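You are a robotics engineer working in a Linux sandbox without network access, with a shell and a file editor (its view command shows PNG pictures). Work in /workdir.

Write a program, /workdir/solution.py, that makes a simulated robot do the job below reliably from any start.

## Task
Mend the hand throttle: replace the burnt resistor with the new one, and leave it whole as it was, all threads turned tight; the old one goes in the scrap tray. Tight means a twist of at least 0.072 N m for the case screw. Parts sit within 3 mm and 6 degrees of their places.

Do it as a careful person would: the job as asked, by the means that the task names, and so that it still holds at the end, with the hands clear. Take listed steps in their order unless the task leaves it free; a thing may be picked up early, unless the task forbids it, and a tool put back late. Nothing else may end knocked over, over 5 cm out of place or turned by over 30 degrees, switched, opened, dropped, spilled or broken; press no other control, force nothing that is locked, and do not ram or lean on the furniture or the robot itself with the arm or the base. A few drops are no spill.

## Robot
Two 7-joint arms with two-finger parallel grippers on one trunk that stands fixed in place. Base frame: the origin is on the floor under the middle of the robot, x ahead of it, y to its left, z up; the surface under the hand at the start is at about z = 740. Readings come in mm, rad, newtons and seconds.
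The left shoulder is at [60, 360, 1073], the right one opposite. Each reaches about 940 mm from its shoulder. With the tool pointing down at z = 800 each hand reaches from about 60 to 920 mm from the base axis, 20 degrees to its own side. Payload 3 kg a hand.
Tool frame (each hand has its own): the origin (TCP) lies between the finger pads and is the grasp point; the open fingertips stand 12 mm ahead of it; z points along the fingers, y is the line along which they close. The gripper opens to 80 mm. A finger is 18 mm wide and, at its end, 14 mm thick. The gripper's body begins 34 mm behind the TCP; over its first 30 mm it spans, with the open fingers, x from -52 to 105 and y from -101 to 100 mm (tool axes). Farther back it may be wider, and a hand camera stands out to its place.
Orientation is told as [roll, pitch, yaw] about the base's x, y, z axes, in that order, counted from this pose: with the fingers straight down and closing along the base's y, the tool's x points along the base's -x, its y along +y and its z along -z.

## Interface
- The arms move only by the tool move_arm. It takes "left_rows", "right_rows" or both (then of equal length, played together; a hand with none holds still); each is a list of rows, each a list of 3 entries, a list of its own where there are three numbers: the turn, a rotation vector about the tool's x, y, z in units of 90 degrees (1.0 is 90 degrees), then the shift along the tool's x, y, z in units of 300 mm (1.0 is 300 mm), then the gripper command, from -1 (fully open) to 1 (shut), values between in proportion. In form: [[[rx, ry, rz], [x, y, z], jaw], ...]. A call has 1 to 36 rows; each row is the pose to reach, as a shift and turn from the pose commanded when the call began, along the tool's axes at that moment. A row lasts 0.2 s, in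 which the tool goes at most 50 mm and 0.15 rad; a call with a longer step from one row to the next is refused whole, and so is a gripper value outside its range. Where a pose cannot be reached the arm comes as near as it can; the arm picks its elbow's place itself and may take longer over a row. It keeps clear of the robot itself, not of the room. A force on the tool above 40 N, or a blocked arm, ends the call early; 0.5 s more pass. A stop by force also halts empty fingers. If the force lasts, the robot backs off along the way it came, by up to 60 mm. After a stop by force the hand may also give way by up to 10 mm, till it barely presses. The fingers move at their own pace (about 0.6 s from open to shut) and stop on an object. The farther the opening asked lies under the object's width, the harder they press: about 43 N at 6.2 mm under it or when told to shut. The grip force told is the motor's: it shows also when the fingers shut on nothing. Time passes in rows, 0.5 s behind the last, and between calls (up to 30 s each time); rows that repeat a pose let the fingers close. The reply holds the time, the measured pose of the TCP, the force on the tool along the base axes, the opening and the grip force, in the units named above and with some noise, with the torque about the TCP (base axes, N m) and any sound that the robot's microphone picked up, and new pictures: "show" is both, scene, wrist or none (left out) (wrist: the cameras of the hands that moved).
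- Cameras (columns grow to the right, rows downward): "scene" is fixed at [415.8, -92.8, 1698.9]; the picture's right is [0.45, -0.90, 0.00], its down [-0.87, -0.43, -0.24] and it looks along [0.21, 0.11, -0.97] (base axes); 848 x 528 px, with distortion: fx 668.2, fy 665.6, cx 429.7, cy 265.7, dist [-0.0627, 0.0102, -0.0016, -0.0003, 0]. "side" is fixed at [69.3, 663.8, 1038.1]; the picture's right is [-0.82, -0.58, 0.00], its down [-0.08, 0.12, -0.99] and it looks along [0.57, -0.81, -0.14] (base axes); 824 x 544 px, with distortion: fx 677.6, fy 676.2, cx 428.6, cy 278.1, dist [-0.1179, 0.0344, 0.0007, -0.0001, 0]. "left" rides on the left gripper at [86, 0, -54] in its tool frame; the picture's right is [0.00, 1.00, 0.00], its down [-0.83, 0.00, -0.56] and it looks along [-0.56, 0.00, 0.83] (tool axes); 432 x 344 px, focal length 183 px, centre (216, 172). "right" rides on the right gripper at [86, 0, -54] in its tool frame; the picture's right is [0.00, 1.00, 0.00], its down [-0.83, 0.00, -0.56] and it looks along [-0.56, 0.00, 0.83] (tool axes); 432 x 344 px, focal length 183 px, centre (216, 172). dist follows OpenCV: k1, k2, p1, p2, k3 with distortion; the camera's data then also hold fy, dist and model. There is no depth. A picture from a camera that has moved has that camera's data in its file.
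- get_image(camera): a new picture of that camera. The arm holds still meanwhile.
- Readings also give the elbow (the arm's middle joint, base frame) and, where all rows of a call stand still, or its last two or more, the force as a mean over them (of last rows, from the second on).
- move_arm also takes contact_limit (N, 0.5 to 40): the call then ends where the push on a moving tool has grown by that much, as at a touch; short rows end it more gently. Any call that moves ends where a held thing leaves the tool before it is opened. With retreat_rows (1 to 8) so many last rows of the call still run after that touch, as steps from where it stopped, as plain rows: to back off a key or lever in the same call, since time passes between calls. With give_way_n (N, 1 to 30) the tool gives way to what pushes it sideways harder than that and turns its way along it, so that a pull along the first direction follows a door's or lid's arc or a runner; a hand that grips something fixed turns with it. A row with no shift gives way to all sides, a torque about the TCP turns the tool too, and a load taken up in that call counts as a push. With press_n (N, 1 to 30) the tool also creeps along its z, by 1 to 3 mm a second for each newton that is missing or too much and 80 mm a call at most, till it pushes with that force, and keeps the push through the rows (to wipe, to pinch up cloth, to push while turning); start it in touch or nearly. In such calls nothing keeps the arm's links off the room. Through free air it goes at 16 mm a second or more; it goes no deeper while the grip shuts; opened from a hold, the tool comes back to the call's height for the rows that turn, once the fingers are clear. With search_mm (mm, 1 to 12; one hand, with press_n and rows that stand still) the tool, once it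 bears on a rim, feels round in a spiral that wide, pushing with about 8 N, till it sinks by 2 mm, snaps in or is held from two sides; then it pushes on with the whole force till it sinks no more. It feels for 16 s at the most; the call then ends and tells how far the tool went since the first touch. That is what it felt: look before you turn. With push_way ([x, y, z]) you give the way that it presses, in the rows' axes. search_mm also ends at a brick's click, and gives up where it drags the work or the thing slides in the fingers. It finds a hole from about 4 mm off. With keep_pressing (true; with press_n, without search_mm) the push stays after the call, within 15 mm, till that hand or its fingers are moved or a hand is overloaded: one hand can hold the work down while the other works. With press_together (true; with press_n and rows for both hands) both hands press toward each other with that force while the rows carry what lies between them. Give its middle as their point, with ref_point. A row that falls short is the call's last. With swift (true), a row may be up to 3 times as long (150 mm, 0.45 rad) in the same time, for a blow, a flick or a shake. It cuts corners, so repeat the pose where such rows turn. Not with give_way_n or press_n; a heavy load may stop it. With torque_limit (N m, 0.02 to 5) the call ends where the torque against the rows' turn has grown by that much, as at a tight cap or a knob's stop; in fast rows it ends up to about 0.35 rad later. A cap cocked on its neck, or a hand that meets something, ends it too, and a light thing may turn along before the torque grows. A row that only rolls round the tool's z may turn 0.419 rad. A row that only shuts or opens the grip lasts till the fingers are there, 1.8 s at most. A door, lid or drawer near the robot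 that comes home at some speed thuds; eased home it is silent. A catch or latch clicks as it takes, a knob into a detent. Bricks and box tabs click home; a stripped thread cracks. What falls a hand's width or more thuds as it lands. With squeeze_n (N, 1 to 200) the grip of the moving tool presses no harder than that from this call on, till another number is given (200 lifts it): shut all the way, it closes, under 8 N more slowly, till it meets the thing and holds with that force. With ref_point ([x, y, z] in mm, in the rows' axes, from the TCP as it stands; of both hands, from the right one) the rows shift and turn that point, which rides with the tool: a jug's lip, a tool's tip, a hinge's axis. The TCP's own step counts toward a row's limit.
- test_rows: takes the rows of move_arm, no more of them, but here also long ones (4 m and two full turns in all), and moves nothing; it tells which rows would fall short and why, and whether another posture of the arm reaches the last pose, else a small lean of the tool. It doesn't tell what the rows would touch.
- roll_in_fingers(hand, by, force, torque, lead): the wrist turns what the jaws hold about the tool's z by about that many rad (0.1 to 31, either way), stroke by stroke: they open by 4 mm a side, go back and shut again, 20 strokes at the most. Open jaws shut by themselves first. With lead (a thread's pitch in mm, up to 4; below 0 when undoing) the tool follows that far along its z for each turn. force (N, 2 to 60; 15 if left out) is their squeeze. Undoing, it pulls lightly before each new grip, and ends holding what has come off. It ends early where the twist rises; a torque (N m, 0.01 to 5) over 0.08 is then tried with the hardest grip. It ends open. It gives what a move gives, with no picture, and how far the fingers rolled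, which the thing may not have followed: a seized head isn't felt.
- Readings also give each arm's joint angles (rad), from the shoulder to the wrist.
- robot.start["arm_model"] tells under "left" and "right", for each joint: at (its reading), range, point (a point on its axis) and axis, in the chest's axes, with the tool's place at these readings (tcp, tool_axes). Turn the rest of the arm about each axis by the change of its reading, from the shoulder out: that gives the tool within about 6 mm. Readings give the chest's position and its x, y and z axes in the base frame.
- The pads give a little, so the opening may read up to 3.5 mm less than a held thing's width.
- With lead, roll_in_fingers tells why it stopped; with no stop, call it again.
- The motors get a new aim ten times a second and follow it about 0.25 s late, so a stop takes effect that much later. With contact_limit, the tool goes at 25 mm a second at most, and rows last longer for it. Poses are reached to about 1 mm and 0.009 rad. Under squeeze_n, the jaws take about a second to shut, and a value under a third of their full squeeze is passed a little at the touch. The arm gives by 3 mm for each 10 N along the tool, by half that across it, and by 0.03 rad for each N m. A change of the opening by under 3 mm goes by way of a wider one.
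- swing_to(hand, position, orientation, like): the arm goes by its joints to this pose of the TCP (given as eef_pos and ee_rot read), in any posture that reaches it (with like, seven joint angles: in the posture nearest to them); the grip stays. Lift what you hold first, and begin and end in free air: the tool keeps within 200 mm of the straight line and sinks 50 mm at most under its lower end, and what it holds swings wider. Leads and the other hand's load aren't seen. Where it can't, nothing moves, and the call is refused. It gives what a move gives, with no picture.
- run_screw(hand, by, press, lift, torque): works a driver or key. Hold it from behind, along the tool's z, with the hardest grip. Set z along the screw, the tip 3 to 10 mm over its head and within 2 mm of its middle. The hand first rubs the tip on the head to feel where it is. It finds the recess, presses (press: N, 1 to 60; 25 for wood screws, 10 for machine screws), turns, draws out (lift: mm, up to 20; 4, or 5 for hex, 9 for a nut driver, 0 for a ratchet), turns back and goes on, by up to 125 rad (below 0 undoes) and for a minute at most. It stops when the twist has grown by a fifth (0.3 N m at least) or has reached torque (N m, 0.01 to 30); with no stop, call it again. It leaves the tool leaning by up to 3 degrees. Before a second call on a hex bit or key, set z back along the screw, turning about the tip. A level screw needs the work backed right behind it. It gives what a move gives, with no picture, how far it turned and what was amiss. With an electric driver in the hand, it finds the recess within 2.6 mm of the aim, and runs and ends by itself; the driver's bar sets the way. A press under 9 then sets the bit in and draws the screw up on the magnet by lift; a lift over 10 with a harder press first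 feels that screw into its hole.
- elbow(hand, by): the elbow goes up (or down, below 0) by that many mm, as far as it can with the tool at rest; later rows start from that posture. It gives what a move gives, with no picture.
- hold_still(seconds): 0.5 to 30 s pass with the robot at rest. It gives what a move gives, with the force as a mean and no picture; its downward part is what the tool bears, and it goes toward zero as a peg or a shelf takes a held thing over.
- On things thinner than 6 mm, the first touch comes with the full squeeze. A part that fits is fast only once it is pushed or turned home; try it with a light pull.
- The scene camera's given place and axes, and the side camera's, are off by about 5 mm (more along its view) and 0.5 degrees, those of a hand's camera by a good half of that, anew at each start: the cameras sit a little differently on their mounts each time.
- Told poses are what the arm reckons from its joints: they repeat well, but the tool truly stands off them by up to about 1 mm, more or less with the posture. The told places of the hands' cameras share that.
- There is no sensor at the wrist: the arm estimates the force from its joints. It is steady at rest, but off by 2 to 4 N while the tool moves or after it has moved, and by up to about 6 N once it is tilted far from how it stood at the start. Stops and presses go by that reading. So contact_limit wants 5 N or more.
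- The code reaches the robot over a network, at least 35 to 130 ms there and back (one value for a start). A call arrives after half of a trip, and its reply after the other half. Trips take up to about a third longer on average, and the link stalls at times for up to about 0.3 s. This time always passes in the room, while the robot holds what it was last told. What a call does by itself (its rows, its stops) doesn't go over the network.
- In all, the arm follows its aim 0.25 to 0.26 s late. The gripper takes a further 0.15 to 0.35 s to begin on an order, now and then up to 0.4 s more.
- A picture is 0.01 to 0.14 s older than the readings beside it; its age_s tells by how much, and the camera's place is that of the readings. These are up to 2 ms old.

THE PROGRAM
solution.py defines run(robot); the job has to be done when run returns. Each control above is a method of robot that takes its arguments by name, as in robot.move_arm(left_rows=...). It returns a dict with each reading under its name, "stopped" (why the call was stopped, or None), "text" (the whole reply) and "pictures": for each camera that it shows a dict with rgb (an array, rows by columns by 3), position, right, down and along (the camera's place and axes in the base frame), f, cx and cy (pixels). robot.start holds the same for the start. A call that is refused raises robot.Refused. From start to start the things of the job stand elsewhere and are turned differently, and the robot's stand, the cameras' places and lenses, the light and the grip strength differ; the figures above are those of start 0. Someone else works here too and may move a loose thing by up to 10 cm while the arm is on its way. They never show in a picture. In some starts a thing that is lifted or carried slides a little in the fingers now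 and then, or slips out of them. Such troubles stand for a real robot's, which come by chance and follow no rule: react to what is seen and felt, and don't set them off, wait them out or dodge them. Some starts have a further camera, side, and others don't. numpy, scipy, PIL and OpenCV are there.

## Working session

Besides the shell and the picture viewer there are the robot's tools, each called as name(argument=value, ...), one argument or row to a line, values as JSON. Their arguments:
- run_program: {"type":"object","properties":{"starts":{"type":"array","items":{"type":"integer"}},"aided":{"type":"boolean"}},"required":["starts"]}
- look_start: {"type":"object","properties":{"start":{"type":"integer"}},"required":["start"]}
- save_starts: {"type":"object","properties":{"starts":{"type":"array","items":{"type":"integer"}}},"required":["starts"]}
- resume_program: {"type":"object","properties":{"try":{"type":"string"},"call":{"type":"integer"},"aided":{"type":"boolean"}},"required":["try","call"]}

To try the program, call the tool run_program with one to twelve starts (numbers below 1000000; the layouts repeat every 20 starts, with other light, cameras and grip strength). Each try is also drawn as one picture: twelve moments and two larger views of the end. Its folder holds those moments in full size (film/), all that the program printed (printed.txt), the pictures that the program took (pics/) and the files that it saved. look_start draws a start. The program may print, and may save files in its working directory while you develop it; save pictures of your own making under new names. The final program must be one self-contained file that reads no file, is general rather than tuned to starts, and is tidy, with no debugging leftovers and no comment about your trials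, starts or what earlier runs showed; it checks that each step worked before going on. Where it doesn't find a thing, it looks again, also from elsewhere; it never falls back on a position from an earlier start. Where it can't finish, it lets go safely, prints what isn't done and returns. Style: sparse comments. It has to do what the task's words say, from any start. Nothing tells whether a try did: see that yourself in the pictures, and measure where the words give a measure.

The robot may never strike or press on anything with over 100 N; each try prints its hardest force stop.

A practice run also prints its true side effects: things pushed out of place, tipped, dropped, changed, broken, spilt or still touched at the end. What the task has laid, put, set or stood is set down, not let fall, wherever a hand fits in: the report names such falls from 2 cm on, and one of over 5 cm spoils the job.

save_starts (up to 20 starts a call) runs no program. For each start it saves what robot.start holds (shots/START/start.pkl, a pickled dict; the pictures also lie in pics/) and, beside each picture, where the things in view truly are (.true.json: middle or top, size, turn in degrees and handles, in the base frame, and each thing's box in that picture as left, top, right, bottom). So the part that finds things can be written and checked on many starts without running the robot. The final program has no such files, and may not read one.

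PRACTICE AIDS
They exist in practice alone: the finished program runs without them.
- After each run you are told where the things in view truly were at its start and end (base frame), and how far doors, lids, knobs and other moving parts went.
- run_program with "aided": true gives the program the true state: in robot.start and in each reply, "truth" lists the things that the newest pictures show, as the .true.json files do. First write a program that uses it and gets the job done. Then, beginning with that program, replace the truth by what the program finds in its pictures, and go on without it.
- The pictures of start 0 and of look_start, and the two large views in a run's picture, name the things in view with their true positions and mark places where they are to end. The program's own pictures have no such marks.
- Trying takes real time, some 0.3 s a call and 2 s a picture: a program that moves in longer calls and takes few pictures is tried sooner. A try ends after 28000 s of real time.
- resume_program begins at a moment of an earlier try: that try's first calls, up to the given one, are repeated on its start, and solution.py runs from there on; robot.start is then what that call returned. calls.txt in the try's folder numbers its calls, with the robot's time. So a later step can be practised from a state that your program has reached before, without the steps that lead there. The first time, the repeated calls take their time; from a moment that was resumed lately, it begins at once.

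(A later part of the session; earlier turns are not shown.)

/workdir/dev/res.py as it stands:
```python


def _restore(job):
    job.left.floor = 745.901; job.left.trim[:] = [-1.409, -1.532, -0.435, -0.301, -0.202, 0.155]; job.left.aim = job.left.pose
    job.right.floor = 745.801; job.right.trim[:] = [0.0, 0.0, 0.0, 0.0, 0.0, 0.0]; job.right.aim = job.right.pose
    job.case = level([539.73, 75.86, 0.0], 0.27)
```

```bash
cd /workdir; cat src/s5_job.py src/s6_parts.py
```

```text
class Bench:
    """The two arms, and what they have seen of the things on the board."""

    def __init__(self, robot):
        self.robot = robot
        readings = dict(robot.start)
        self.arms = self.left, self.right = Arm(robot, readings, "left"), Arm(robot, readings, "right")
        self.case = None
        self.seen = {}
        self.views = []

    def use(self, arm):
        (self.right if arm is self.left else self.left).park()
        if abs(arm.read("joint angles")[2]) > 0.4:
            arm.park()
        return arm

    def find_throttle(self):
        arm = self.use(self.left)
        pictures = self.robot.start["pictures"]
        views = [View(pictures[name], BOARD_TOP) for name in ("left", "right", "scene") if name in pictures]
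        for lookout in (None, (560, 150), (700, 0), (420, 0), (560, -150)):
            if lookout:
                views = [arm.look_at(lookout, height=300, ahead=0)]
            places = [place for view in views for place in spot(view, THROTTLE, (600, 0), 450, count=1)]
            for pose, _ in sorted(places, key=lambda place: -place[1]):
                view = arm.look_at(pose(THROTTLE.middle), height=150)
                for pose, _ in spot(view, THROTTLE, pose.p, 150, count=1):
                    pose, match = fit([view], THROTTLE.pieces, pose, (15, 15, 15, 0, 0, 15), (10, 6, 3, 2))
                    if match > 0.6:
                        self.case = pose
                        return
        raise Trouble("the throttle was not found")

    def calibrate(self, arm):
        """Feels the height of the cover, then works out the camera's mounting from views all round."""
        self.use(arm)
        arm.open_on_the_way(0)
        target = self.case * downward((-12, -30, COVER_TOP + TIP))
        arm.travel(target.raised(20))
        rise = arm.touch(target, doubt=8)
        if abs(rise) > 9:
            raise Trouble("the throttle was not felt where it was seen")
        rise += self.case.p[2]
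        arm.floor += rise
        arm.aim = arm.aim.raised(-rise)
        self.case = self.case.raised(-self.case.p[2])
        arm.go(arm.aim.raised(20))
        for _ in range(3):
            views = [arm.look_at(self.case(THROTTLE.middle), self.case.yaw + arm.sign * yaw, height, ahead, arm.sign * aside)
                     for yaw, height, ahead, aside in CALIBRATION_VIEWS]
            pose, match = fit(views, THROTTLE.pieces, self.case, (15, 15, 0, 0, 0, 15), (10, 6, 3, 2, 2), arm.trim)
            if match > 0.7:
                self.case = pose
                return
            arm.trim[:] = 0
            self.find_case(arm, THROTTLE)
        raise Trouble(f"the {arm.side} camera could not be set up")

    def see_case(self, arm, part, height=85, yaw=-10):
        """Measures where the open or closed case lies now. Returns whether it was recognised."""
        view = arm.look_at(self.case(THROTTLE.middle), self.case.yaw + yaw, height)
        pose, match = fit([view], part.pieces, self.case, reach=(8, 4, 2))
        if match < 0.5:
            places = [place for place, _ in spot(view, part, self.case.p, 130, count=2)]
            for place in sorted(places, key=lambda place: length(place.p - self.case.p))[:1]:
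                pose, match = fit([view], part.pieces, place, reach=(8, 4, 2))
                match -= 0.1
        if match >= 0.5:
            self.case = pose
        return match >= 0.5

    def find_case(self, arm, part):
        for height, yaw in ((85, -10), (110, -50 * arm.sign), (200, 0)):
            if self.see_case(arm, part, height, yaw):
                return
        raise Trouble(f"the {part.name} was not found")

    def overview(self, arm, side):
        return arm.look_at(self.case((10, side, 0)), self.case.yaw, 200, ahead=30)

    def guesses(self, part):
        """Rough places of a part: where it was last, then from one lookout after another."""
        if part in self.seen:
            yield self.seen[part]
        lookouts = [(self.right, -150), (self.left, 130), (self.right, -300), (self.left, 280), (self.left, 0)]
        for arm, side in lookouts:
            view = self.overview(self.use(arm), side)
            for pose, score in spot(view, part, self.case((0, side, 0)), 330, count=2):
                if score > 0.55 and self.may_lie(part, pose):
                    yield pose

    def may_lie(self, part, pose):
        return inside(WORK_AREA, self.case.inverse([pose.p]))[0] and -8 < pose.p[2] - part.rest < 35

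    def over_case(self, point, margin=0.0):
        return inside(OUTLINE, self.case.inverse([point]), margin)[0]

    def at_home(self, part, pose):
        offset = (self.case * part.home).inverse * pose
        slope = np.degrees(np.arcsin(abs(pose.R[2, 0]))) if part.period == 180 else offset.lean
        return length(offset.p) < 3.5 and slope < 6 and abs(wrap(offset.yaw, part.period)) < 20

    def explain(self, views, part, guess):
        """The best fit near a guess, with the benefit of the doubt for lying flat or in its own place."""
        pose, match = fit(views, part.pieces, guess, part.slack)
        fits = [(pose, match)]
        if not self.over_case(pose(part.middle)):
            flat, match = fit(views, part.pieces, part.flat(pose), (8, 8, 0, 0, 0, 8))
            fits.append((flat, match + 0.1))
        elif part.home:
            home = self.case * part.home
            homely, match = fit(views, part.pieces, home, (1.5, 1.5, 1, 0, 0, 15 if part is TRIGGER else 2), (4, 2))
            if length(homely.p - home.p) < 2.5:
                fits.append((level(home.p, homely.yaw), match + 0.2))
        return best((pose, match * self.may_lie(part, pose)) for pose, match in fits)

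    def measure(self, arm, part, guess):
        """The pose of a part at or near the guess and how well it matches, from two pictures close by."""
        if part is COVER and length((guess.p - self.case.p)[:2]) < 50:
            self.see_case(arm, THROTTLE)
        elif self.over_case(guess.p, 60) or part in (NEW, TRIGGER, COVER) and arm.spare(downward(self.case.p)) > -80:
            self.find_case(arm, CASE)
        for _ in range(3):
            self.views = [arm.look_at(guess(part.middle), self.case.yaw - 10 - extra * arm.sign, part.viewing_height, ahead=15)
                          for extra in (90, 0)]
            pose, match = self.explain(self.views, part, guess)
            if match < 0.8:
                roughs = [rough for height in part.heights for rough, _ in spot(self.views[1], part, guess.p, 150, part.rest + height, 2)]
                pose, match = best([(pose, match)] + [self.explain(self.views, part, rough) for rough in roughs])
            if match < 0.45 or length((pose.p - guess.p)[:2]) < 30:
                break
            guess = pose
        return pose, match

    def arms_for(self, tool):
        """The arms that reach a tool pose, the left one first unless it has to stretch."""
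        arms = sorted(self.arms, key=lambda arm: -min(arm.spare(tool), 25))
        return arms[:1] + [arm for arm in arms[1:] if arm.spare(tool) > 15]

    def locate(self, part, liked, trusted=True):
        """Finds a part, if possible with one of the liked arms. Returns the arm that saw it and its pose.

        A fair match will do where the part is trusted to be, or once every other guess has been tried.
        """
        expected, sightings = [self.seen[part]] if trusted and part in self.seen else [], []

        def second_thoughts():
            for pose, _ in sorted(sightings, key=lambda sighting: -sighting[1])[:2]:
                expected.append(pose)
                yield pose

        fresh = (guess for guess in self.guesses(part) if not near(guess, [pose for pose, _ in sightings]))
        for guess in chain(fresh, second_thoughts()):
            able = self.arms_for(downward(guess(part.middle) + TIP * UP))
            arm = self.use(next((arm for arm in liked if arm in able), able[0]))
            pose, match = self.measure(arm, part, guess)
            if match > (0.52 if near(pose, expected) else 0.75):
                self.seen[part] = pose
                return arm, pose
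            sightings.append((pose, match))
        raise Trouble(f"the {part.name} was not found")

    def clutter(self, part, pose):
        """Points on top of whatever stands near a part that has just been measured."""
        points = ground(pose.p, 66, 3)
        points = points[bare_board(self.views, points, part.swollen(pose)) == 0]
        points = points[~inside(OUTLINE, self.case.inverse(points), 3)]
        return np.vstack([points + 20 * UP, self.case(CASE_TOPS)])

    def free_place(self, arm, part, pose, held, arms):
        """The nearest place with room for the part and the fingers, which the arms all reach."""
        side = float(np.clip(self.case.inverse(pose.p)[1] + 100 * arm.sign, -150, 150))
        views = [self.overview(arm, side), arm.look_at(self.case((30, side / 2, 0)), self.case.yaw - 60 * arm.sign, 150)]
        room = clearance(views, self.case(CASE.corners), 400, None if self.at_home(part, pose) else part.swollen(pose))
        fingers = [grip.tool(prism(rectangle(-9, 9, -grip.width / 2 - 20, grip.width / 2 + 20), 0)) for grip in part.grips]
        hull = cv2.convexHull(np.vstack([part.corners, *fingers])[:, :2].astype(np.float32))[:, 0]
        shape = ground((0, 0), 100, 8).reshape(-1, 3)
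        shape = np.vstack([shape[inside(hull, shape)], prism(hull, 0)])
        places = ground(self.case.p, 320, 10).reshape(-1, 3) + part.rest * UP
        options = []
        for extra in (0, -30, 30, -60, 60):
            turned = level((0, 0, 0), pose.yaw + extra)
            gap = room(places[:, None] + turned(shape)).min(1)
            cost = np.linalg.norm(places - pose.p, axis=1) + abs(extra) + 8 * np.maximum(0, 25 - gap)
            options += [(cost[k], turned.shifted(places[k])) for k in np.flatnonzero(gap > 6)]
        options.sort(key=lambda option: option[0])
        for (spare, leeway), (_, place) in product(((40, 0), (10, 15)), options):
            tool = place * held.inverse
            ahead, aside, _ = self.case.inverse(tool.p) - leeway
            if ahead < 60 and aside < 150 and arm.reaches(tool) and all(each.spare(downward(tool.p)) > spare for each in arms):
                return place
        raise Trouble(f"there is no room to lay the {part.name} down")


class Handling(Bench):
    """Picking parts up and putting them where they belong."""

    def __init__(self, robot):
        super().__init__(robot)
        self.refuge = None

    def grips(self, arm, part, pose, grips, clutter=None):
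        """The ways in which an arm can hold a part at a pose, each with a cost for awkwardness."""
        if part.period == 180:
            pose = Pose(pose.p, turn((0, 0, pose.yaw)) @ turn((0, -np.degrees(np.arcsin(pose.R[2, 0])), 0)))
        options = []
        for (rank, grip), flip, pitch in product(enumerate(grips), (0, 180), (0, -8, 8, -16, 16, -24, 24)):
            for roll in (0, -13, 13) if grip in BY_THE_SIDES else (0,):
                middle = (0, 0, TIP - 3 * (part is not COVER) - 7 * (part is COVER))
                tool = pose * grip.tool * level(middle, flip) * Pose(R=turn((roll, pitch, 0))) * Pose(np.negative(middle))
                reach = (grip.width + MARGIN) / 2 + 14
                tool = tool.raised(max(0.0, 1.2 - tool(prism(rectangle(-9, 9, -reach, reach), TIP))[:, 2].min()))
                palm = tool(PALM)
                if palm[:, 2].min() < 25 or arm.spare(tool) < 2 or abs(arm.winding(tool)) > 145:
                    continue
                cost = 3 * rank + flip / 30 + abs(pitch) + abs(roll) / 2 + 2 * max(0, 12 - arm.spare(tool))
                cost += 0.3 * max(0, self.case.inverse(palm)[:, 0].max() - 185) + 0.5 * max(0, abs(arm.winding(tool)) - 115)
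                if clutter is not None:
                    x, y, z = tool.inverse(clutter).T
                    gap = np.max([abs(x) - 9, abs(y) - reach, grip.width / 2 - abs(y), 3 * (z - TIP)], 0).min()
                    cost += 12 * max(0, 3 - gap)
                options.append((cost, Grip(tool, grip.width, grip.fitting)))
        return options

    def choose_grip(self, arm, part, pose, failed):
        options = self.grips(arm, part, pose, part.grips, self.clutter(part, pose) if part.period == 180 else None)
        if not options:
            raise Trouble(f"the {part.name} is out of reach")

        def cost(option):
            offsets = [option[1].tool.inverse * tool for tool in failed]
            repeats = sum(length(offset.p) < 6 and abs(wrap(offset.yaw, 180)) < 30 for offset in offsets)
            return option[0] + 25 * repeats + 20 * (part is NEW and not option[1].fitting)

        return min(options, key=cost)[1]

    def pick(self, arm, part, pose, grip):
        """Grips a part and lifts it to the carrying height."""
        arm.pinch(grip.tool, grip.width)
        arm.load, arm.held = part, part.in_hand(grip.tool, pose)
        arm.held.p[[0, 2]] += (arm.pose.inverse * grip.tool).p[[0, 2]]
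        arm.go(arm.aim.raised(max(CARRY - pose(part.corners)[:, 2].min(), 10)), pace=7)

    def has_slid(self, arm, view):
        """Whether the part is seen to have slid in the fingers; if so, its hold is measured anew."""
        model = [(arm.held(corners), colour) for corners, colour in arm.load.pieces]
        _, unmoved = fit([view], model, view.tool, (1.5, 1, 1.5, 0, 1.5, 1), (2,))
        if unmoved > 0.75:
            return False
        pose, match = best(fit([view], model, view.tool.nudged((0, 0, 0, 0, pitch, 0)), (3, 1, 8, 1, 12, 3)) for pitch in (0, -12, 12))
        held = view.tool.inverse * pose * arm.held
        moved = np.linalg.norm(held(arm.load.corners) - arm.held(arm.load.corners), axis=1).max()
        if match < max(0.6, unmoved + 0.2) or moved < 3:
            return False
        arm.held = held
        return True

    def carry(self, arm, place):
        """Takes the held part to above a place. Returns the view from there."""
        tool = place * arm.held.inverse
        arm.travel(tool.raised(max(CARRY - place(arm.load.corners)[:, 2].min(), 10)), 0, pace=30)
        return arm.look()

    def lower(self, arm, place, stages=(8,), press=0.0, doubt=2.0):
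        """Lowers the held part to the place. Returns whether it got there."""
        tool = place * arm.held.inverse
        for height in stages:
            if arm.feel(arm.steer(tool.raised(height))) > 2:
                return False
            if arm.load is TRIGGER and self.has_slid(arm, arm.look()):
                return False
        short = arm.feel(arm.steer(tool.raised(-press)), expected=press + 1.5)
        if short > 0.7:
            arm.move(arm.aim.raised(arm.pose.p[2] - arm.aim.p[2]))
        return short < press + doubt

    def set_down(self, arm, place, **how):
        if self.has_slid(arm, self.carry(arm, place)):
            self.carry(arm, place)
        if not self.lower(arm, place, **how):
            raise Miss(f"the {arm.load.name} did not go all the way down")
        self.release(arm)

    def release(self, arm):
        if arm.load:
            self.seen[arm.load] = arm.pose * arm.held
        arm.let_go()

    def recover(self, arm):
        """Empties the hand after a miss."""
        try:
            if arm.holds():
                self.set_down(arm, self.refuge, stages=(), press=3, doubt=30)
                return
        except Miss:
            pass
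        self.release(arm)

    def sits(self, arm, part, pose):
        """Whether a part is seen in its place, and is felt to be all the way down."""
        if not self.at_home(part, pose):
            return False
        for point, opening in part.probes:
            pitch = 0 if arm.spare(downward(self.case(point))) > 10 else -8
            target = downward(self.case(point), self.case.yaw, (0, pitch)) * Pose(-TIP * UP)
            arm.open_on_the_way(opening)
            arm.travel(target.raised(14), 55)
            rise = arm.touch(target, doubt=6)
            arm.go(target.raised(20))
            if abs(rise) > 1.5:
                return False
        return True

    def bring(self, part, arms, arrived, deliver=None, lifted=None):
        """Moves a part until it has arrived: by deliver with one of the arms, or else onto the board."""
        failed = []
        for _ in range(8):
            arm, pose = self.locate(part, arms, trusted=not failed)
            if arrived(arm, pose):
                return
            if self.at_home(part, pose):
                pose = self.case * part.home
            grip = self.choose_grip(arm, part, pose, failed)
            direct = deliver and arm in arms and (part is BURNT or grip.fitting and part.lies_on_board(pose))
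            stays = direct and part.lies_on_board(pose)
            self.refuge = pose if stays else self.free_place(arm, part, pose, part.in_hand(grip.tool, pose), arms[:1])
            try:
                failed.append(grip.tool)
                self.pick(arm, part, pose, grip)
                failed.clear()
                if lifted and not lifted(arm, pose):
                    continue
                if direct:
                    deliver(arm)
                else:
                    self.set_down(arm, self.refuge, press=1.5, doubt=4)
            except Miss:
                self.recover(arm)
        raise Trouble(f"the {part.name} would not go where it belongs")

    def home_arms(self, part):
        return self.arms_for(self.case * part.home * part.grips[0].tool)

    def put_back(self, part, **how):
        self.bring(part, self.home_arms(part), lambda arm, pose: self.sits(arm, part, pose),
                   lambda arm: self.set_down(arm, self.case * part.home, **how))

    def set_trigger(self, shell):
        """Turns the trigger on its pin to its rest, by shutting the fingers on its blade there."""
        arm = self.use(self.home_arms(TRIGGER)[0])
        self.find_case(arm, shell)
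        for angle in (0, -8, 0, 8, 0):
            try:
                arm.pinch(self.case * PIVOT * level((0, 0, 0), angle) * BLADE_PINCH, TRIGGER.grips[0].width, 13)
                done = angle == 0
            except Miss:
                done = False
            arm.let_go()
            if done:
                return
        raise Trouble("the trigger could not be set straight")

    def take_trigger_out(self):
        self.set_trigger(CASE)
        self.seen[TRIGGER] = self.case * PIVOT
        self.bring(TRIGGER, self.home_arms(TRIGGER), lambda arm, pose: TRIGGER.lies_on_board(pose))

    def see_tray(self, views):
        """Measures where the tray lies now. Returns whether it was recognised."""
        guesses = [self.seen[TRAY]] + [pose for pose, _ in spot(views[-1], TRAY, self.seen[TRAY].p, 170, count=1)]
        pose, match = best(fit(views, TRAY.pieces, guess, TRAY.slack, (10, 5, 2)) for guess in guesses)
        if match > 0.5:
            self.seen[TRAY] = pose
        return match > 0.5

    def scrap_burnt(self):
        arms = [self.right, self.left]

        def arrived(arm, pose):
            if self.over_case(pose.p) or not self.see_tray(self.views):
                return False
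            return bool(np.all(abs(self.seen[TRAY].inverse(pose.p)) < (47, 35, 17)))

        def deliver(arm):
            for _ in range(3):
                tray = self.seen[TRAY]
                place = level(tray((0, 0, TRAY_FLOOR + BURNT.rest)), (arm.aim * arm.held).yaw)
                if not arm.reaches(place * arm.held.inverse):
                    break
                view = self.carry(arm, place)
                view.hide([view.tool(arm.held(BURNT.corners))])
                if not self.see_tray([view]):
                    break
                if length(self.seen[TRAY].p - tray.p) < 6:
                    if self.lower(arm, place, press=3, doubt=4):
                        return self.release(arm)
                    break
            self.recover(arm)
            find_tray()

        def find_tray():
            _, tray = self.locate(TRAY, [self.right, self.left])
            arms[:] = sorted(self.arms_for(downward(tray.p + 20 * UP)), key=lambda arm: arm.sign)

        find_tray()
        self.seen[BURNT] = self.case * SEAT
        self.bring(BURNT, arms, arrived, deliver)

    def fit_new(self):
        def deliver(arm):
            seat = self.case * SEAT
            seat = seat.raised(STOP_TOP + 0.3 - (seat * BY_THE_ENDS.tool)((0, 0, TIP))[2])
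            options = self.grips(arm, NEW, seat, [BY_THE_ENDS])
            if not options:
                raise Miss("the cradle is out of reach")
            tool = min(options, key=lambda option: option[0])[1].tool
            self.has_slid(arm, self.carry(arm, Pose(seat.p, tool.R @ arm.held.R)))
            for shift in (0, 1.3, -1.3):
                place = Pose(seat((shift, 0, 0)), tool.R @ arm.held.R)
                self.carry(arm, place)
                if self.lower(arm, place, (9,), 0, 3.2):
                    return self.release(arm)
            raise Miss("the new resistor did not go between its stops")

        self.bring(NEW, self.home_arms(NEW), lambda arm, pose: self.sits(arm, NEW, pose), deliver)
```

```bash
cd /workdir; cat src/s7_screws.py; cat dev/tail.py dev/build.sh dev/sub.py dev/vt.py dev/ev.py dev/scr.py dev/f.sh
```

```text
class Job(Handling):
    """The screws, and the order of the work."""

    def over_screw(self, arm, place, rise):
        """The tool's pose with the fingertips that high above the cover on either side of a screw."""
        return downward(self.case((*place, COVER_TOP + TIP + rise)), attitude(arm.aim)[2])

    def screw_arm(self, place):
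        return self.use(self.arms_for(downward(self.case((*place, COVER_TOP + TIP))))[0])

    def feel_cover(self, arm, place):
        """The cover's height beside a screw, against its nominal height."""
        self.find_case(arm, THROTTLE)
        arm.open_on_the_way(15)
        arm.travel(self.over_screw(arm, place, 14), 55)
        return arm.touch(self.over_screw(arm, place, 0))

    def head_rise(self, arm, place, base):
        """How far a screw's head stands above its seated height, by touch."""
        arm.go(self.over_screw(arm, place, 14))
        arm.grip(0)
        rise = arm.touch(self.over_screw(arm, place, HEAD_TOP - COVER_TOP + 2.5), doubt=4) + 2.5
        arm.go(self.over_screw(arm, place, 14))
        return rise - base

    def straddle(self, arm, place, height):
        arm.grip(15)
        target = self.over_screw(arm, place, height + 1.3)
        arm.go(target.raised(6))
        arm.go(arm.steer(target), pace=4)

    def spin(self, arm, place, base, rise, goal):
        """Turns a screw with the fingers from one height of its head to another."""
        way = np.sign(rise - goal)
        arm.roll(arm.roll_room()[int(way < 0)])
        self.straddle(arm, place, base + rise)
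        left_over = abs(rise - goal) / PITCH * 2 * np.pi
        while left_over > 0.3:
            angle = min(left_over, abs(arm.roll_room()[int(way > 0)]))
            left_over -= angle
            sunk = rise - np.clip(rise - way * angle / (2 * np.pi) * PITCH, 0, THREAD)
            rise -= sunk
            if arm.stroke(way * angle, sunk, 200 if way < 0 else 34, back=left_over > 0.3):
                break
        arm.grip(15)
        arm.go(arm.aim.raised(10))

    def turn_screw(self, place, goal, done):
        """Spins a screw until its head is felt at a height that will do. Returns the arm and the cover's height."""
        arm = self.screw_arm(place)
        for _ in range(4):
            base = self.feel_cover(arm, place)
            self.spin(arm, place, base, float(np.clip(self.head_rise(arm, place, base), 0, THREAD)), goal)
            if done(self.head_rise(arm, place, base)):
                return arm, base
        raise Trouble("a screw would not turn in its thread")

    def undo_screws(self):
        """Runs the screws out and rocks them free of their last thread. They stay in the cover."""
        for place in SCREWS:
            arm, base = self.turn_screw(place, THREAD + 0.8, lambda rise: rise > THREAD - 0.9)
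            arm.roll(arm.roll_room()[1] - 2.2)
            self.straddle(arm, place, base + THREAD - 0.3)
            arm.rock()
            arm.grip(15)
            arm.go(arm.aim.raised(10))

    def take_cover_off(self):
        tries = []

        def arrived(arm, pose):
            if tries and self.at_home(COVER, pose):
                self.undo_screws()
                self.use(arm)
            tries.append(pose)
            return COVER.lies_on_board(pose)

        def lifted(arm, pose):
            """Puts the cover down again if the case hangs from it."""
            if not self.at_home(COVER, pose):
                return True
            view, cover = arm.look(), arm.pose * arm.held
            view.hide([cover(corners) for corners, _ in COVER.pieces])
            stayed, hangs = (fit([view], CASE.pieces, self.case.raised(rise), (2, 2, 0, 0, 0, 1), (3, 2))[1]
                             for rise in (0, cover.p[2] - THREAD))
            if hangs < stayed + 0.1:
                return True
            self.lower(arm, pose, (), 1)
            self.release(arm)
            return False

        self.seen[COVER] = self.case
        self.bring(COVER, self.home_arms(COVER), arrived, lifted=lifted)

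    def tighten_by_hand(self, place):
        """Runs a screw in. Returns whether the fingers were strong enough to bring it up to its twist."""
        arm, base = self.turn_screw(place, -0.4, lambda rise: rise < 0.7)
        if arm.strength < FIRM_GRIP:
            return False
        arm.roll(arm.roll_room()[0] + 1.0)
        self.straddle(arm, place, base)
        stopped = arm.tool("roll_in_fingers", by=6.0, force=60, lead=0.01, torque=TWIST)
        arm.jaw = 1 - arm.opening / 40
        arm.go(downward(arm.aim.p + 14 * UP, attitude(arm.aim)[2]))
        return "torque asked" in (stopped or "")

    def find_driver(self, arm):
        for side in (280, 200, 380, 100):
            for guess, _ in spot(self.overview(arm, side), DRIVER, self.case((0, side, 0)), 180, count=2):
                views = [arm.look_at(guess.p, self.case.yaw + yaw, 150, ahead=25) for yaw in (-90, 0)]
                handle = DRIVER_GRIP.tool.p
                model = [(corners - handle, colour) for corners, colour in DRIVER.pieces]
                pose, match = fit(views, model, level(guess.p + handle), (20, 20, 0, 4, 4, 0), (12, 6, 3, 3))
                if match > 0.4:
                    return pose * Pose(-handle)
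        raise Trouble("the screwdriver was not found")

    def find_tip(self, arm, view):
        """Measures where the tip of the held screwdriver is."""
        tip = view.tool * arm.held
        pose, match = best(fit([view], DRIVER_TIP, tip.nudged((x, y, 0, 0, 0, 0)), (12, 8, 0, 0, 0, 0), (6, 3, 2))
                           for x, y in product((0, -6, 6), repeat=2))
        if match > 0.5:
            point = view.tool.inverse(pose.p)
            axis = np.cross(UP, point / length(point))
            arm.held = Pose(point, turn(np.degrees(axis)) @ FINGERS_DOWN)

    def hover(self, arm, point, height):
        """Holds the tool upright with the screwdriver's tip above a point. Returns the view from there."""
        tool = downward((0, 0, 0), self.case.yaw)
        arm.travel(tool.shifted(point + height * UP - tool(arm.held.p)), 0, pace=30)
        return arm.look()

    def tighten_with_driver(self, arm, place):
        head = self.case((*place, HEAD_TOP))
        for _ in range(3):
            self.find_tip(arm, self.hover(arm, self.case((place[0] - 20, 70, 0)), 50))
            self.hover(arm, head, 17)
            if arm.feel(arm.steer(arm.aim.raised(-11))) > 2:
                arm.go(arm.aim.raised(5))
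            stopped = arm.tool("run_screw", by=7.0, press=10, lift=4, torque=TWIST + 0.01)
            arm.go(arm.aim.raised(15))
            if "twist" in (stopped or ""):
                return
        raise Trouble("a screw could not be brought up to its twist")

    def return_driver(self, arm, hole):
        for _ in range(3):
            view = self.hover(arm, hole, BLOCK_TOP + 25)
            self.find_tip(arm, view)
            pose, match = fit([view], BLOCK_HOLE, level(hole), (8, 8, 0, 0, 0, 0), (8, 4, 2))
            place = level(pose.p if match > 0.6 else hole, (arm.aim * arm.held).yaw)
            arm.go((place * arm.held.inverse).raised(BLOCK_TOP + 8))
            if self.lower(arm, place, (BLOCK_TOP + 3, BLOCK_TOP - 10), 0, 5):
                arm.width += 12
                return arm.let_go(45)
        raise Trouble("the screwdriver would not go back into its block")

    def tighten_screws(self):
        slack = [place for place in SCREWS if not self.tighten_by_hand(place)]
        if not slack:
            return
        arm = self.use(self.left)
        self.find_case(arm, THROTTLE)
        driver = self.find_driver(arm)
        hole = driver((0, 0, BLOCK_TOP / 2)) * (1, 1, 0)
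        tool = downward(driver(DRIVER_GRIP.tool.p), self.case.yaw)
        arm.open_on_the_way(60)
        arm.travel(tool.raised(45))
        arm.pinch(tool, DRIVER_GRIP.width, 28)
        arm.load, arm.held = DRIVER, arm.pose.inverse * driver
        arm.go(arm.aim.raised(BLOCK_TOP + 25), pace=7)
        view = arm.look()
        self.find_tip(arm, view)
        try:
            for place in slack:
                self.tighten_with_driver(arm, place)
        finally:
            if arm.holds():
                self.return_driver(arm, hole)

    def get_ready(self):
        self.find_throttle()
        self.calibrate(self.right)
        self.calibrate(self.left)

    def steps(self):
        return [("find the throttle", self.get_ready),
                ("undo the screws", self.undo_screws),
                ("take the cover off", self.take_cover_off),
                ("take the trigger out", self.take_trigger_out),
                ("scrap the burnt resistor", self.scrap_burnt),
                ("fit the new resistor", self.fit_new),
                ("put the trigger back", lambda: self.put_back(TRIGGER, stages=(22, 13))),
                ("put the cover back", lambda: self.put_back(COVER, stages=(15, 6), press=2)),
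                ("tighten the screws", self.tighten_screws),
                ("set the trigger straight", lambda: self.set_trigger(THROTTLE))]

    def clear_hands(self):
        for arm in self.arms:
            with suppress(Trouble, self.robot.Refused):
                if arm.load:
                    self.recover(arm)
                arm.park()


def run(robot):
    job = Job(robot)
    steps = job.steps()
    try:
        while steps:
            steps[0][1]()
            steps.pop(0)
    except (Trouble, robot.Refused) as trouble:
        print(f"Stopped because {trouble}. Not done: {', '.join(name for name, _ in steps)}.")
    job.clear_hands()


# ---- development logging (not part of the final program) ----
import pickle as _pickle, sys as _sys, traceback as _tb
np.set_printoptions(precision=2, suppress=True, linewidth=200)
_LOG = open("log.txt", "w"); _S = {"n": 0, "truth": [], "views": [], "t": 0}
def _log(*a):
    print(*a, file=_LOG, flush=True)
def _fmt(P):
    a = Rotation.from_matrix(P.R).as_euler("xyz", degrees=True)
    return "%s r%.1f p%.1f y%.2f" % (P.p, a[0], a[1], a[2])
def _who(n=2, k=3):
    f = _sys._getframe(n); out = []
    while f and len(out) < k:
        if not f.f_code.co_name.startswith(("_", "<")): out.append(f.f_code.co_name)
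        f = f.f_back
    return "<".join(out)
class _Robot:
    def __init__(s, r): s._r = r; s.start = r.start; s.Refused = r.Refused
    def __getattr__(s, name):
        def _f(**kw):
            r = getattr(s._r, name)(**kw); _S["n"] += 1
            if r.get("truth") is not None and name == "get_image": _S["truth"] = r["truth"]
            if name == "get_image": return r
            side = kw.get("hand") or ("left" if "left_rows" in kw else "right")
            ex = [l[:330] for l in r["text"].split("\n") if not l.startswith(("clock", "left_", "right_", "chest", "left joints", "right joints"))]
            _S["t"] = r["clock"]
            _log("#%d %.1f %s %s p%s rot%s F%s op%.1f gf%.0f q3 %.2f q7 %.2f %s" % (_S["n"], r["clock"], side[0], _who(2, 5), np.array(r[side + "_eef_pos"]) - (0, 0, 746), np.degrees(r[side + "_ee_rot"]).round(1), np.array(r[side + "_force"]), r[side + "_opening"], r[side + "_grip_force"], r[side + "_joint angles"][2], r[side + "_joint angles"][6], ex or ""))
            return r
        return _f
_look = Arm.look
def _look2(self):
    v = _look(self); v.n = _S["n"]; v.truth = _S["truth"]
    _S["views"].append(dict(n=v.n, side=self.side, floor=self.floor, trim=self.trim.copy(), p=v.tool.p, R=v.tool.R, op=self.opening, truth=v.truth, who=_who(2, 4), cam={k: x for k, x in v.picture.items() if k != "rgb"}))
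    cv2.imwrite("v%03d.png" % v.n, v.picture["rgb"][:, :, ::-1]); _pickle.dump(_S["views"], open("views.pkl", "wb"))
    _log("VIEW %d %s" % (v.n, _who(2, 4)), "; ".join("%s %s y%s t%s" % (t["name"].split()[-1] if "resistor" not in t["name"] else t["name"].split()[0], [int(c) for c in t["centre"]], int(t["yaw"]), t.get("tilt")) for t in v.truth if "centre" in t and not any(w in t["name"] for w in ("leaflet", "board"))))
    return v
Arm.look = _look2
_fit = fit
def fit(views, model, pose, *a, **k):
    P, m = _fit(views, model, pose, *a, **k)
    name = [p.name for p in globals().values() if isinstance(p, Part) and p.pieces is model]
    d = pose.inverse * P
    _log("  FIT", _who(2, 2), name, [getattr(v, "n", 0) for v in views], _fmt(P), "m%.2f" % m, "delta", _fmt(d), k.get("trim", ""))
    return P, m
_spot = spot
def spot(views, part, *a, **k):
    r = _spot(views, part, *a, **k)
    _log("  SPOT", _who(2, 2), part.name, [(p.p[:2].round().tolist(), round(p.yaw), round(s, 2)) for p, s in r])
    return r
def _wrap(cls, name):
    f = getattr(cls, name)
    def _g(self, *a, **k):
        try:
            r = f(self, *a, **k)
        except Trouble as e:
            _log("  TROUBLE", name, e); raise
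        _log("  =", name, *[x.name for x in a if isinstance(x, Part)], "%.2f" % r if isinstance(r, float) else _fmt(r) if isinstance(r, Pose) else r if isinstance(r, (bool, np.bool_, str)) else "%s %s w%.0f" % (r.tool.p, attitude(r.tool).round(), r.width) if isinstance(r, Grip) else "%s m%.2f" % (_fmt(r[0]), r[1]) if isinstance(r, tuple) and isinstance(r[0], Pose) else "", "t=%.0f #%d" % (_S["t"], _S["n"]))
        return r
    setattr(cls, name, _g)
for _n in ("feel", "touch", "pinch"): _wrap(Arm, _n)
for _c in Job.__mro__[:-1]:
  for _n, _f in list(vars(_c).items()):
    if callable(_f) and not _n.startswith("_") and _n not in ("use", "guesses", "arms_for", "home_arms", "screw_arm", "over_screw", "over_case", "may_lie", "overview", "at_home", "locate", "carry", "straddle", "grips", "clutter", "explain", "steps", "hover", "release", "find_case") and not _n.endswith("_grips"): _wrap(_c, _n)
_run = run
def run(robot):
    try:
        _run(_Robot(robot))
    except Exception:
        _log(_tb.format_exc()); print(_tb.format_exc()[-400:])
#!/bin/bash
# build.sh [extra dev files...] ; "final" builds the clean program
cd /workdir
if [ "$1" = final ]; then cat src/s[0-9]_*.py > solution.py; else cat src/s[0-9]_*.py $(for f in "$@"; do echo dev/$f; done) dev/tail.py > solution.py; fi
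python3 -m py_compile solution.py && wc -l solution.py
def sub(f,*pairs):
    f='/workdir/src/'+f; s=open(f).read()
    for a,b in pairs:
        assert a in s,(f,a)
        s=s.replace(a,b)
    open(f,'w').write(s)
import pickle, sys, glob, os
ns={}
for f in sorted(glob.glob('/workdir/src/s[0-9]_*.py')):
    exec(compile(open(f).read(), f, 'exec'), globals())
np.set_printoptions(precision=2, suppress=True, linewidth=160)
def load(f): return pickle.load(open(f,'rb'))
def oldview(f, trim):
    d=load('/workdir/runs/'+f+'.pkl'); v=View(d['pic'],0,trim,Pose(d['p'],d['R']),float(d['op'])); v.d=d; v.tool=Pose(d['p'],d['R']); return v
def draw(v, items=(), sc=2, box=None, layer=None):
    im=np.ascontiguousarray(v.picture['rgb'][:,:,::-1]) if layer is None else cv2.cvtColor((v.colour(layer)*255).astype(np.uint8),cv2.COLOR_GRAY2BGR)
    im=cv2.resize(im,None,fx=sc,fy=sc,interpolation=cv2.INTER_CUBIC)
    cs,_=cv2.findContours(cv2.resize((v.clear>0.5).astype(np.uint8),None,fx=sc,fy=sc,interpolation=0),cv2.RETR_LIST,cv2.CHAIN_APPROX_NONE); cv2.drawContours(im,cs,-1,(255,128,0),1)
    allp=[]
    for model,pose in items:
        for pts,px,n,c in silhouette(v,model,pose):
            o,w=find_edges(v,px,n,c,2); allp.append(px)
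            for a,b,k in zip(px,px+o[:,None]*n,w):
                cv2.circle(im,tuple(((a+.5)*sc-.5).round().astype(int)),1 if sc>2 else 0,(255,0,255),-1)
                if k>.3: cv2.circle(im,tuple(((b+.5)*sc-.5).round().astype(int)),0,(0,255,255),-1)
    if box=='auto' and allp:
        c=(np.vstack(allp).min(0)+np.vstack(allp).max(0))/2*sc; c=np.clip(c,200,np.array(im.shape[1::-1])-200).astype(int)
        im=im[c[1]-200:c[1]+200,c[0]-200:c[0]+200]
    return np.ascontiguousarray(im)
def tile(ims,cols,out='/workdir/m0.png',labels=None):
    h=max(i.shape[0] for i in ims); w=max(i.shape[1] for i in ims)
    ims=[cv2.copyMakeBorder(i,0,h-i.shape[0],0,w-i.shape[1],0) for i in ims]
    for i,l in zip(ims,labels or []): cv2.putText(i,str(l),(4,16),0,0.5,(0,0,255),2)
    while len(ims)%cols: ims.append(np.zeros_like(ims[0]))
    cv2.imwrite(out,np.vstack([np.hstack(ims[i:i+cols]) for i in range(0,len(ims),cols)]))
def hull_dist(px_corners, q):
    h=px_corners[cv2.convexHull(px_corners.astype(np.float32),returnPoints=False)[:,0]]
    e=np.roll(h,-1,0)-h; n=e[:,::-1]*(1,-1)/(np.linalg.norm(e,axis=1)[:,None]+1e-9); n*=np.sign(np.sum(n*(h-h.mean(0))))
    return (q@n.T-np.sum(h*n,1)).max(1)
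def refine(build, x0, sig, iters=(4,3,2,2)):
    """build(x)-> list of (view, model, pose, trim)"""
    x0=np.array(x0,float); x=x0.copy(); sig=np.array(sig,float)
    for r in iters:
        E=[]
        for j,(v,model,pose,trim) in enumerate(build(x)):
            if trim is not None: v.trim=trim
            for k in range(len(model)):
                mk=[(c,col if i==k else None) for i,(c,col) in enumerate(model)]
                for pts,px,n,c in silhouette(v,mk,pose):
                    o,w=find_edges(v,px,n,c,r); E.append((j,k,px+o[:,None]*n,w))
        def f(x):
            B=build(x)
            return np.concatenate([np.arcsinh(2*hull_dist(B[j][0].project(B[j][2](B[j][1][k][0]),B[j][3]),q))*w for j,k,q,w in E]+[(x-x0)/sig])
        s=least_squares(f,x,loss='soft_l1',max_nfev=15,diff_step=None); x=s.x
    print('cost',s.cost/len(s.fun))
    return x
def rectv(v,P,x0,x1,y0,y1,z,s=10,grid=5):
    X,Y=np.meshgrid(np.arange(x0,x1,1/s),np.arange(y0,y1,1/s),indexing='ij')
    uv=v.project(P(np.stack([X,Y,np.full_like(X,z)],-1))).astype(np.float32)
    im=cv2.remap(np.ascontiguousarray(v.picture['rgb'][:,:,::-1]),uv[...,0],uv[...,1],cv2.INTER_CUBIC)
    if grid:
        for x in range(int(np.ceil(x0/grid))*grid,int(x1),grid):
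            cv2.putText(im,str(x),(0,int((x-x0)*s)+4),0,0.35,(0,255,255),1)
            for y in range(int(np.ceil(y0/grid))*grid,int(y1),grid): cv2.circle(im,(int(round((y-y0)*s)),int(round((x-x0)*s))),1,(255,0,255),-1)
        for y in range(int(np.ceil(y0/grid))*grid,int(y1),grid): cv2.putText(im,str(y),(int((y-y0)*s)-8,10),0,0.35,(0,255,255),1)
    return im
_VC={}
def getv(run,n):
    if run not in _VC: _VC[run]=load(f'/workdir/runs/{run}/views.pkl')
    d=[x for x in _VC[run] if x['n']==n][0]
    pic=dict(d['cam'],rgb=cv2.imread(f'/workdir/runs/{run}/v{n:03d}.png')[:,:,::-1])
    v=View(pic,d['floor'],d['trim'].copy(),Pose(d['p'],d['R']),d['op']); v.truth={t['name']:t for t in d['truth']}; v.d=d; v.n=n; return v
def views_of(run,who=''):
    if run not in _VC: _VC[run]=load(f'/workdir/runs/{run}/views.pkl')
    return [x['n'] for x in _VC[run] if who in x['who']]
def crop(v,items,half=45,sc=5,layer=None):
    im=draw(v,items,sc,None,layer); model,pose=items[0]
    c=v.project(pose(np.vstack([p for p,_ in model]))); c=((c.min(0)+c.max(0))/2*sc).astype(int); h=half*sc
    im=cv2.copyMakeBorder(im,h,h,h,h,0); c=c.clip(0,np.array(im.shape[1::-1])-2*h); return im[c[1]:c[1]+2*h,c[0]:c[0]+2*h].copy()
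def fm(P): return "%s y%.1f lean%.1f"%(P.p,P.yaw,P.lean)
import sys,re,pickle,numpy as np
short={'get_ready':'rdy','undo_screws':'undo','take_cover_off':'COVOFF','take_trigger_out':'TRGOUT','scrap_burnt':'SCRAP','fit_new':'NEW','put_back':'BACK','tighten_screws':'TIGHT','set_trigger':'settrg'}
for run in sys.argv[1:]:
    out=[]
    for l in open(f'/workdir/runs/{run}/log.txt'):
        l=l.rstrip()
        m=re.match(r'  = (\w+) ?(.*?) t=(\d+) #(\d+)',l)
        if m:
            if m[1] in short: out.append(f"{short[m[1]]}@{m[3]}")
            elif m[1]=='pick': out.append('pick-'+m[2].split()[0][:4]+'#'+m[4])
            elif m[1]=='has_slid' and 'True' in m[2]: out.append('slid#'+m[4])
            elif m[1] in('lower','see_case','see_tray') and 'False' in m[2]: out.append(m[1]+'-NO#'+m[4])
            elif m[1]=='measure' and float(m[2].split(' m')[-1])<0.65: out.append(f"weak-{m[2][:4]}{m[2].split(' m')[-1]}#{m[4]}")
            elif m[1]=='tighten_by_hand' and 'False' in m[2]: out.append('hand-NO')
            elif m[1]=='tighten_with_driver': out.append('drv')
        elif 'TROUBLE' in l:
            t=' '.join(l.split()[2:])[:70]
            if not out or out[-1]!='!'+t: out.append('!'+t)
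        elif l.startswith('#') and re.search(r"left the tool|leant|out of reach|passed its limit|blocked|sound|thud|crack",l):
            out.append('['+l.split()[0]+' '+','.join(sorted(set(re.findall(r"left the tool|leant|out of reach|joint \d|passed its limit|blocked|thud|crack|click",l))))+']')
        elif l.startswith('Traceback'): out.append('CRASH')
    print(run[4:],' '.join(out))
import pickle,sys,re,numpy as np
for run in sys.argv[1:]:
    V=pickle.load(open(f'/workdir/runs/{run}/views.pkl','rb'))
    log=open(f'/workdir/runs/{run}/log.txt').read()
    m=re.search(r'= put_back cover.*#(\d+)',log)
    if not m: continue
    n0=int(m[1])-15; ev=[]
    for d in V:
        if d['n']<n0: continue
        S=sorted([t for t in d['truth'] if t['name']=='case screw'],key=lambda t:-t['centre'][0]); C=[t for t in d['truth'] if t['name']=='throttle cover']
        if C: ev.append((d['n'],' '.join(f"{'A' if t['centre'][0]>C[0]['centre'][0] else 'B'}{(t['yaw']-C[0]['yaw']+180)%360-180:.0f}/{t['centre'][2]-700:.0f}" for t in S)))
    for l in log.split('\n'):
        m=re.match(r"#(\d+) .*tool<tighten.*\['(.*)\]",l)
        if m: ev.append((int(m[1]),'<'+m[2].replace("'",'').replace('fingers ','').replace('the twist at the wrist rose to the torque asked for','T').replace('stopped: ','')+'>'))
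    gf=max(int(x) for x in re.findall(r' gf(\d+)',log)); out=[]
    for n,e in sorted(ev):
        if not out or out[-1]!=e: out.append(e)
    print(run,'gf',gf,' | '.join(out))
#!/bin/bash
# f.sh run from-pattern keep-names n : log from a pattern on, with only the named things in the truth
/workdir/dev/lg.sh $1 | awk -v p="$2" '$0~p{f=1} f' | python3 -c "
import sys,re
keep='$3'.split(',')
for l in sys.stdin:
    l=l.rstrip()
    if l.startswith('VIEW'):
        h=l.split(' ',3); l=' '.join(h[:2])+' '+h[2][:24]+' '+'; '.join(t for t in (h[3] if len(h)>3 else '').split('; ') if t.split(' ')[0] in keep)
    l=re.sub(r'<(run|bring|locate|take_off|put_back|fit_new)','',l); l=re.sub(r' q7 \S+','',l); l=l.replace(' r0.0 p0.0','')
    print(l[:${5:-190}])" | head -${4:-60}
```

View /workdir/start0/pics/000_scene.png

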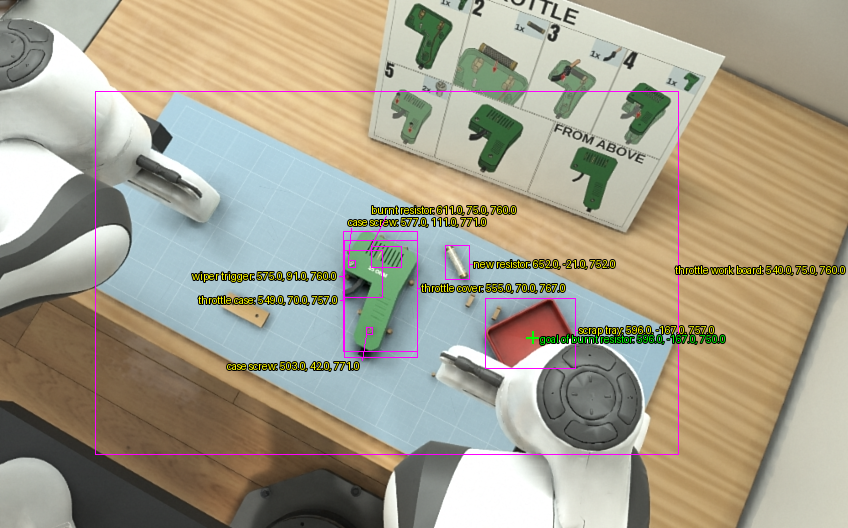

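```bash
cd /workdir; ls runs | tail -50 | tr '\n' ' '; ls dev; cat dev/lg.sh; cat dev/mkres.py; python3 dev/ev.py $(ls runs | grep ^021) | cut -c1-600
```

```text
017_start7 017_start8 018_start0 018_start1 018_start17 018_start2 018_start3 018_start6 018_start7 018_start8 019_start0 019_start1 019_start17 019_start19 019_start2 019_start3 019_start4 019_start5 019_start6 019_start7 019_start8 019_start9 020_start0 021_start0 021_start1 021_start10 021_start11 021_start12 021_start13 021_start14 021_start15 021_start16 021_start18 021_start7 021_start8 022_start10 023_start21 023_start22 023_start23 023_start24 023_start25 023_start26 023_start28 023_start29 023_start30 023_start37 023_start38 023_start39 024_start22 025_start22 base.py
build.sh
e1.py
e10.py
e11.py
e12.py
e13.py
e14.py
e15.py
e16.py
e17.py
e18.py
e19.py
e2.py
e3.py
e4.py
e5.py
e6.py
e7.py
e8.py
e9.py
ev.py
f.sh
lg.sh
mk.sh
mkres.py
mo.py
moved.py
pre1.py
res.py
scr.py
sub.py
t1.py
t10.py
t11.py
t12.py
t13.py
t14.py
t15.py
t16.py
t17.py
t18.py
t19.py
t2.py
t20.py
t21.py
t22.py
t23.py
t24.py
t3.py
t4.py
t5.py
t6.py
t7.py
t8.py
t9.py
tail.py
tools.py
vt.py
#!/bin/bash
# lg.sh run_dir [grep pattern] : compact log
sed 's/call<play<//; s/move<//; s/<work//; s/ rot\[/ r[/; s/stopped in row \([0-9]*\) ([a-z]* hand): /S\1 /; s/the force on the tool changed by as much as was asked.*/contact/; s/; the commanded.*//; s/\[ */[/g; s/ *\]/]/g; s/  */ /g; s/ t0//g' /workdir/runs/$1/log.txt
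import pickle,sys,re,numpy as np
run,n=sys.argv[1],int(sys.argv[2])
V=[d for d in pickle.load(open(f'/workdir/runs/{run}/views.pkl','rb')) if d['n']<=n]
out='\n\ndef _restore(job):\n'
for side in ('left','right'):
    d=[d for d in V if d['side']==side][-1]
    out+=f"    job.{side}.floor = {d['floor']:.3f}; job.{side}.trim[:] = {np.round(d['trim'],3).tolist()}; job.{side}.aim = job.{side}.pose\n"
for l in open(f'/workdir/runs/{run}/log.txt'):
    m=re.match(r"  FIT see_case\S* \['(case|throttle)'\] \[(\d+)\] \[(.*?)\] r\S+ p\S+ y(\S+) m(\S+)",l)
    if m and int(m[2])<=n and float(m[5])>.5: c=([float(x) for x in m[3].split()],float(m[4]))
out+=f"    job.case = level{c}\n"
open('/workdir/dev/res.py','w').write(out); print(out)
start0 rdy@62 undo@248 pick-cove#116 COVOFF@295 settrg@305 pick-trig#153 TRGOUT@354 pick-burn#192 SCRAP@405 pick-new#217 NEW@461 pick-trig#250 BACK@510 pick-cove#283 lower-NO#288 !the cover did not go all the way down [#305 left the tool] !the cover slipped out of the fingers pick-cove#318 BACK@604 TIGHT@799 settrg@809
start1 rdy@60 undo@238 pick-cove#112 COVOFF@286 settrg@296 pick-trig#149 TRGOUT@344 !the fingers did not close on what they should pick-burn#205 SCRAP@417 pick-new#230 NEW@475 pick-trig#264 BACK@524 pick-cove#297 BACK@568 hand-NO hand-NO !a screw could not be brought up to its twist
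start10 rdy@63 undo@324 pick-cove#173 undo@480 pick-cove#270 undo@577 pick-cove#340 lower-NO#345 !the cover did not go all the way down see_case-NO#354 see_case-NO#356 see_case-NO#358 !the case was not found
start11 rdy@62 undo@245 pick-cove#112 COVOFF@297 settrg@307 pick-trig#149 TRGOUT@358 pick-burn#186 SCRAP@413 pick-new#218 NEW@477 pick-trig#251 BACK@527 pick-cove#284 BACK@574 TIGHT@772 settrg@782
start12 rdy@60 undo@245 pick-cove#115 COVOFF@290 settrg@299 pick-trig#152 slid#156 lower-NO#156 !the trigger did not go all the way down TRGOUT@351 pick-burn#193 SCRAP@404 weak-new 0.42#217 pick-new#234 pick-new#252 NEW@513 pick-trig#285 BACK@562 pick-cove#318 BACK@606 TIGHT@810 settrg@821
start13 rdy@61 undo@238 pick-cove#108 COVOFF@280 settrg@290 pick-trig#147 slid#149 TRGOUT@344 pick-burn#188 SCRAP@395 pick-new#212 NEW@453 pick-trig#246 slid#248 BACK@506 pick-cove#282 BACK@551 TIGHT@748 settrg@759
start14 rdy@64 undo@236 pick-cove#108 COVOFF@277 settrg@288 pick-trig#145 slid#147 TRGOUT@339 pick-burn#190 pick-burn#211 SCRAP@437 pick-new#240 NEW@497 pick-trig#274 BACK@547 pick-cove#307 BACK@591 TIGHT@784 settrg@794
start15 rdy@63 undo@237 pick-cove#113 COVOFF@285 settrg@296 pick-trig#150 TRGOUT@341 pick-burn#190 pick-burn#211 weak-burn0.58#222 SCRAP@438 pick-new#240 pick-new#258 NEW@529 pick-trig#292 BACK@577 pick-cove#325 BACK@621 TIGHT@867 settrg@878
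start16 rdy@64 undo@238 pick-cove#108 COVOFF@279 settrg@289 pick-trig#145 TRGOUT@337 pick-burn#187 pick-burn#204 SCRAP@425 pick-new#229 NEW@484 pick-trig#262 BACK@533 pick-cove#295 BACK@578 TIGHT@803 settrg@814
start18 [#2 out of reach] rdy@62 undo@233 pick-cove#108 [#110 left the tool] !the cover slipped out of the fingers !there is no room to lay the cover down
start7 rdy@60 undo@230 pick-cove#108 COVOFF@269 settrg@278 pick-trig#145 TRGOUT@327 pick-burn#184 SCRAP@376 pick-new#212 slid#214 lower-NO#221 lower-NO#227 lower-NO#234 pick-new#256 NEW@493 pick-trig#289 BACK@542 pick-cove#323 BACK@584 hand-NO !a screw could not be brought up to its twist
start8 rdy@61 undo@230 pick-cove#108 COVOFF@269 settrg@278 pick-trig#145 TRGOUT@325 pick-burn#187 see_tray-NO#199 pick-burn#208 SCRAP@416 pick-new#237 pick-new#256 NEW@505 pick-trig#289 BACK@554 pick-cove#322 BACK@596 hand-NO hand-NO !a screw could not be brought up to its twist
```

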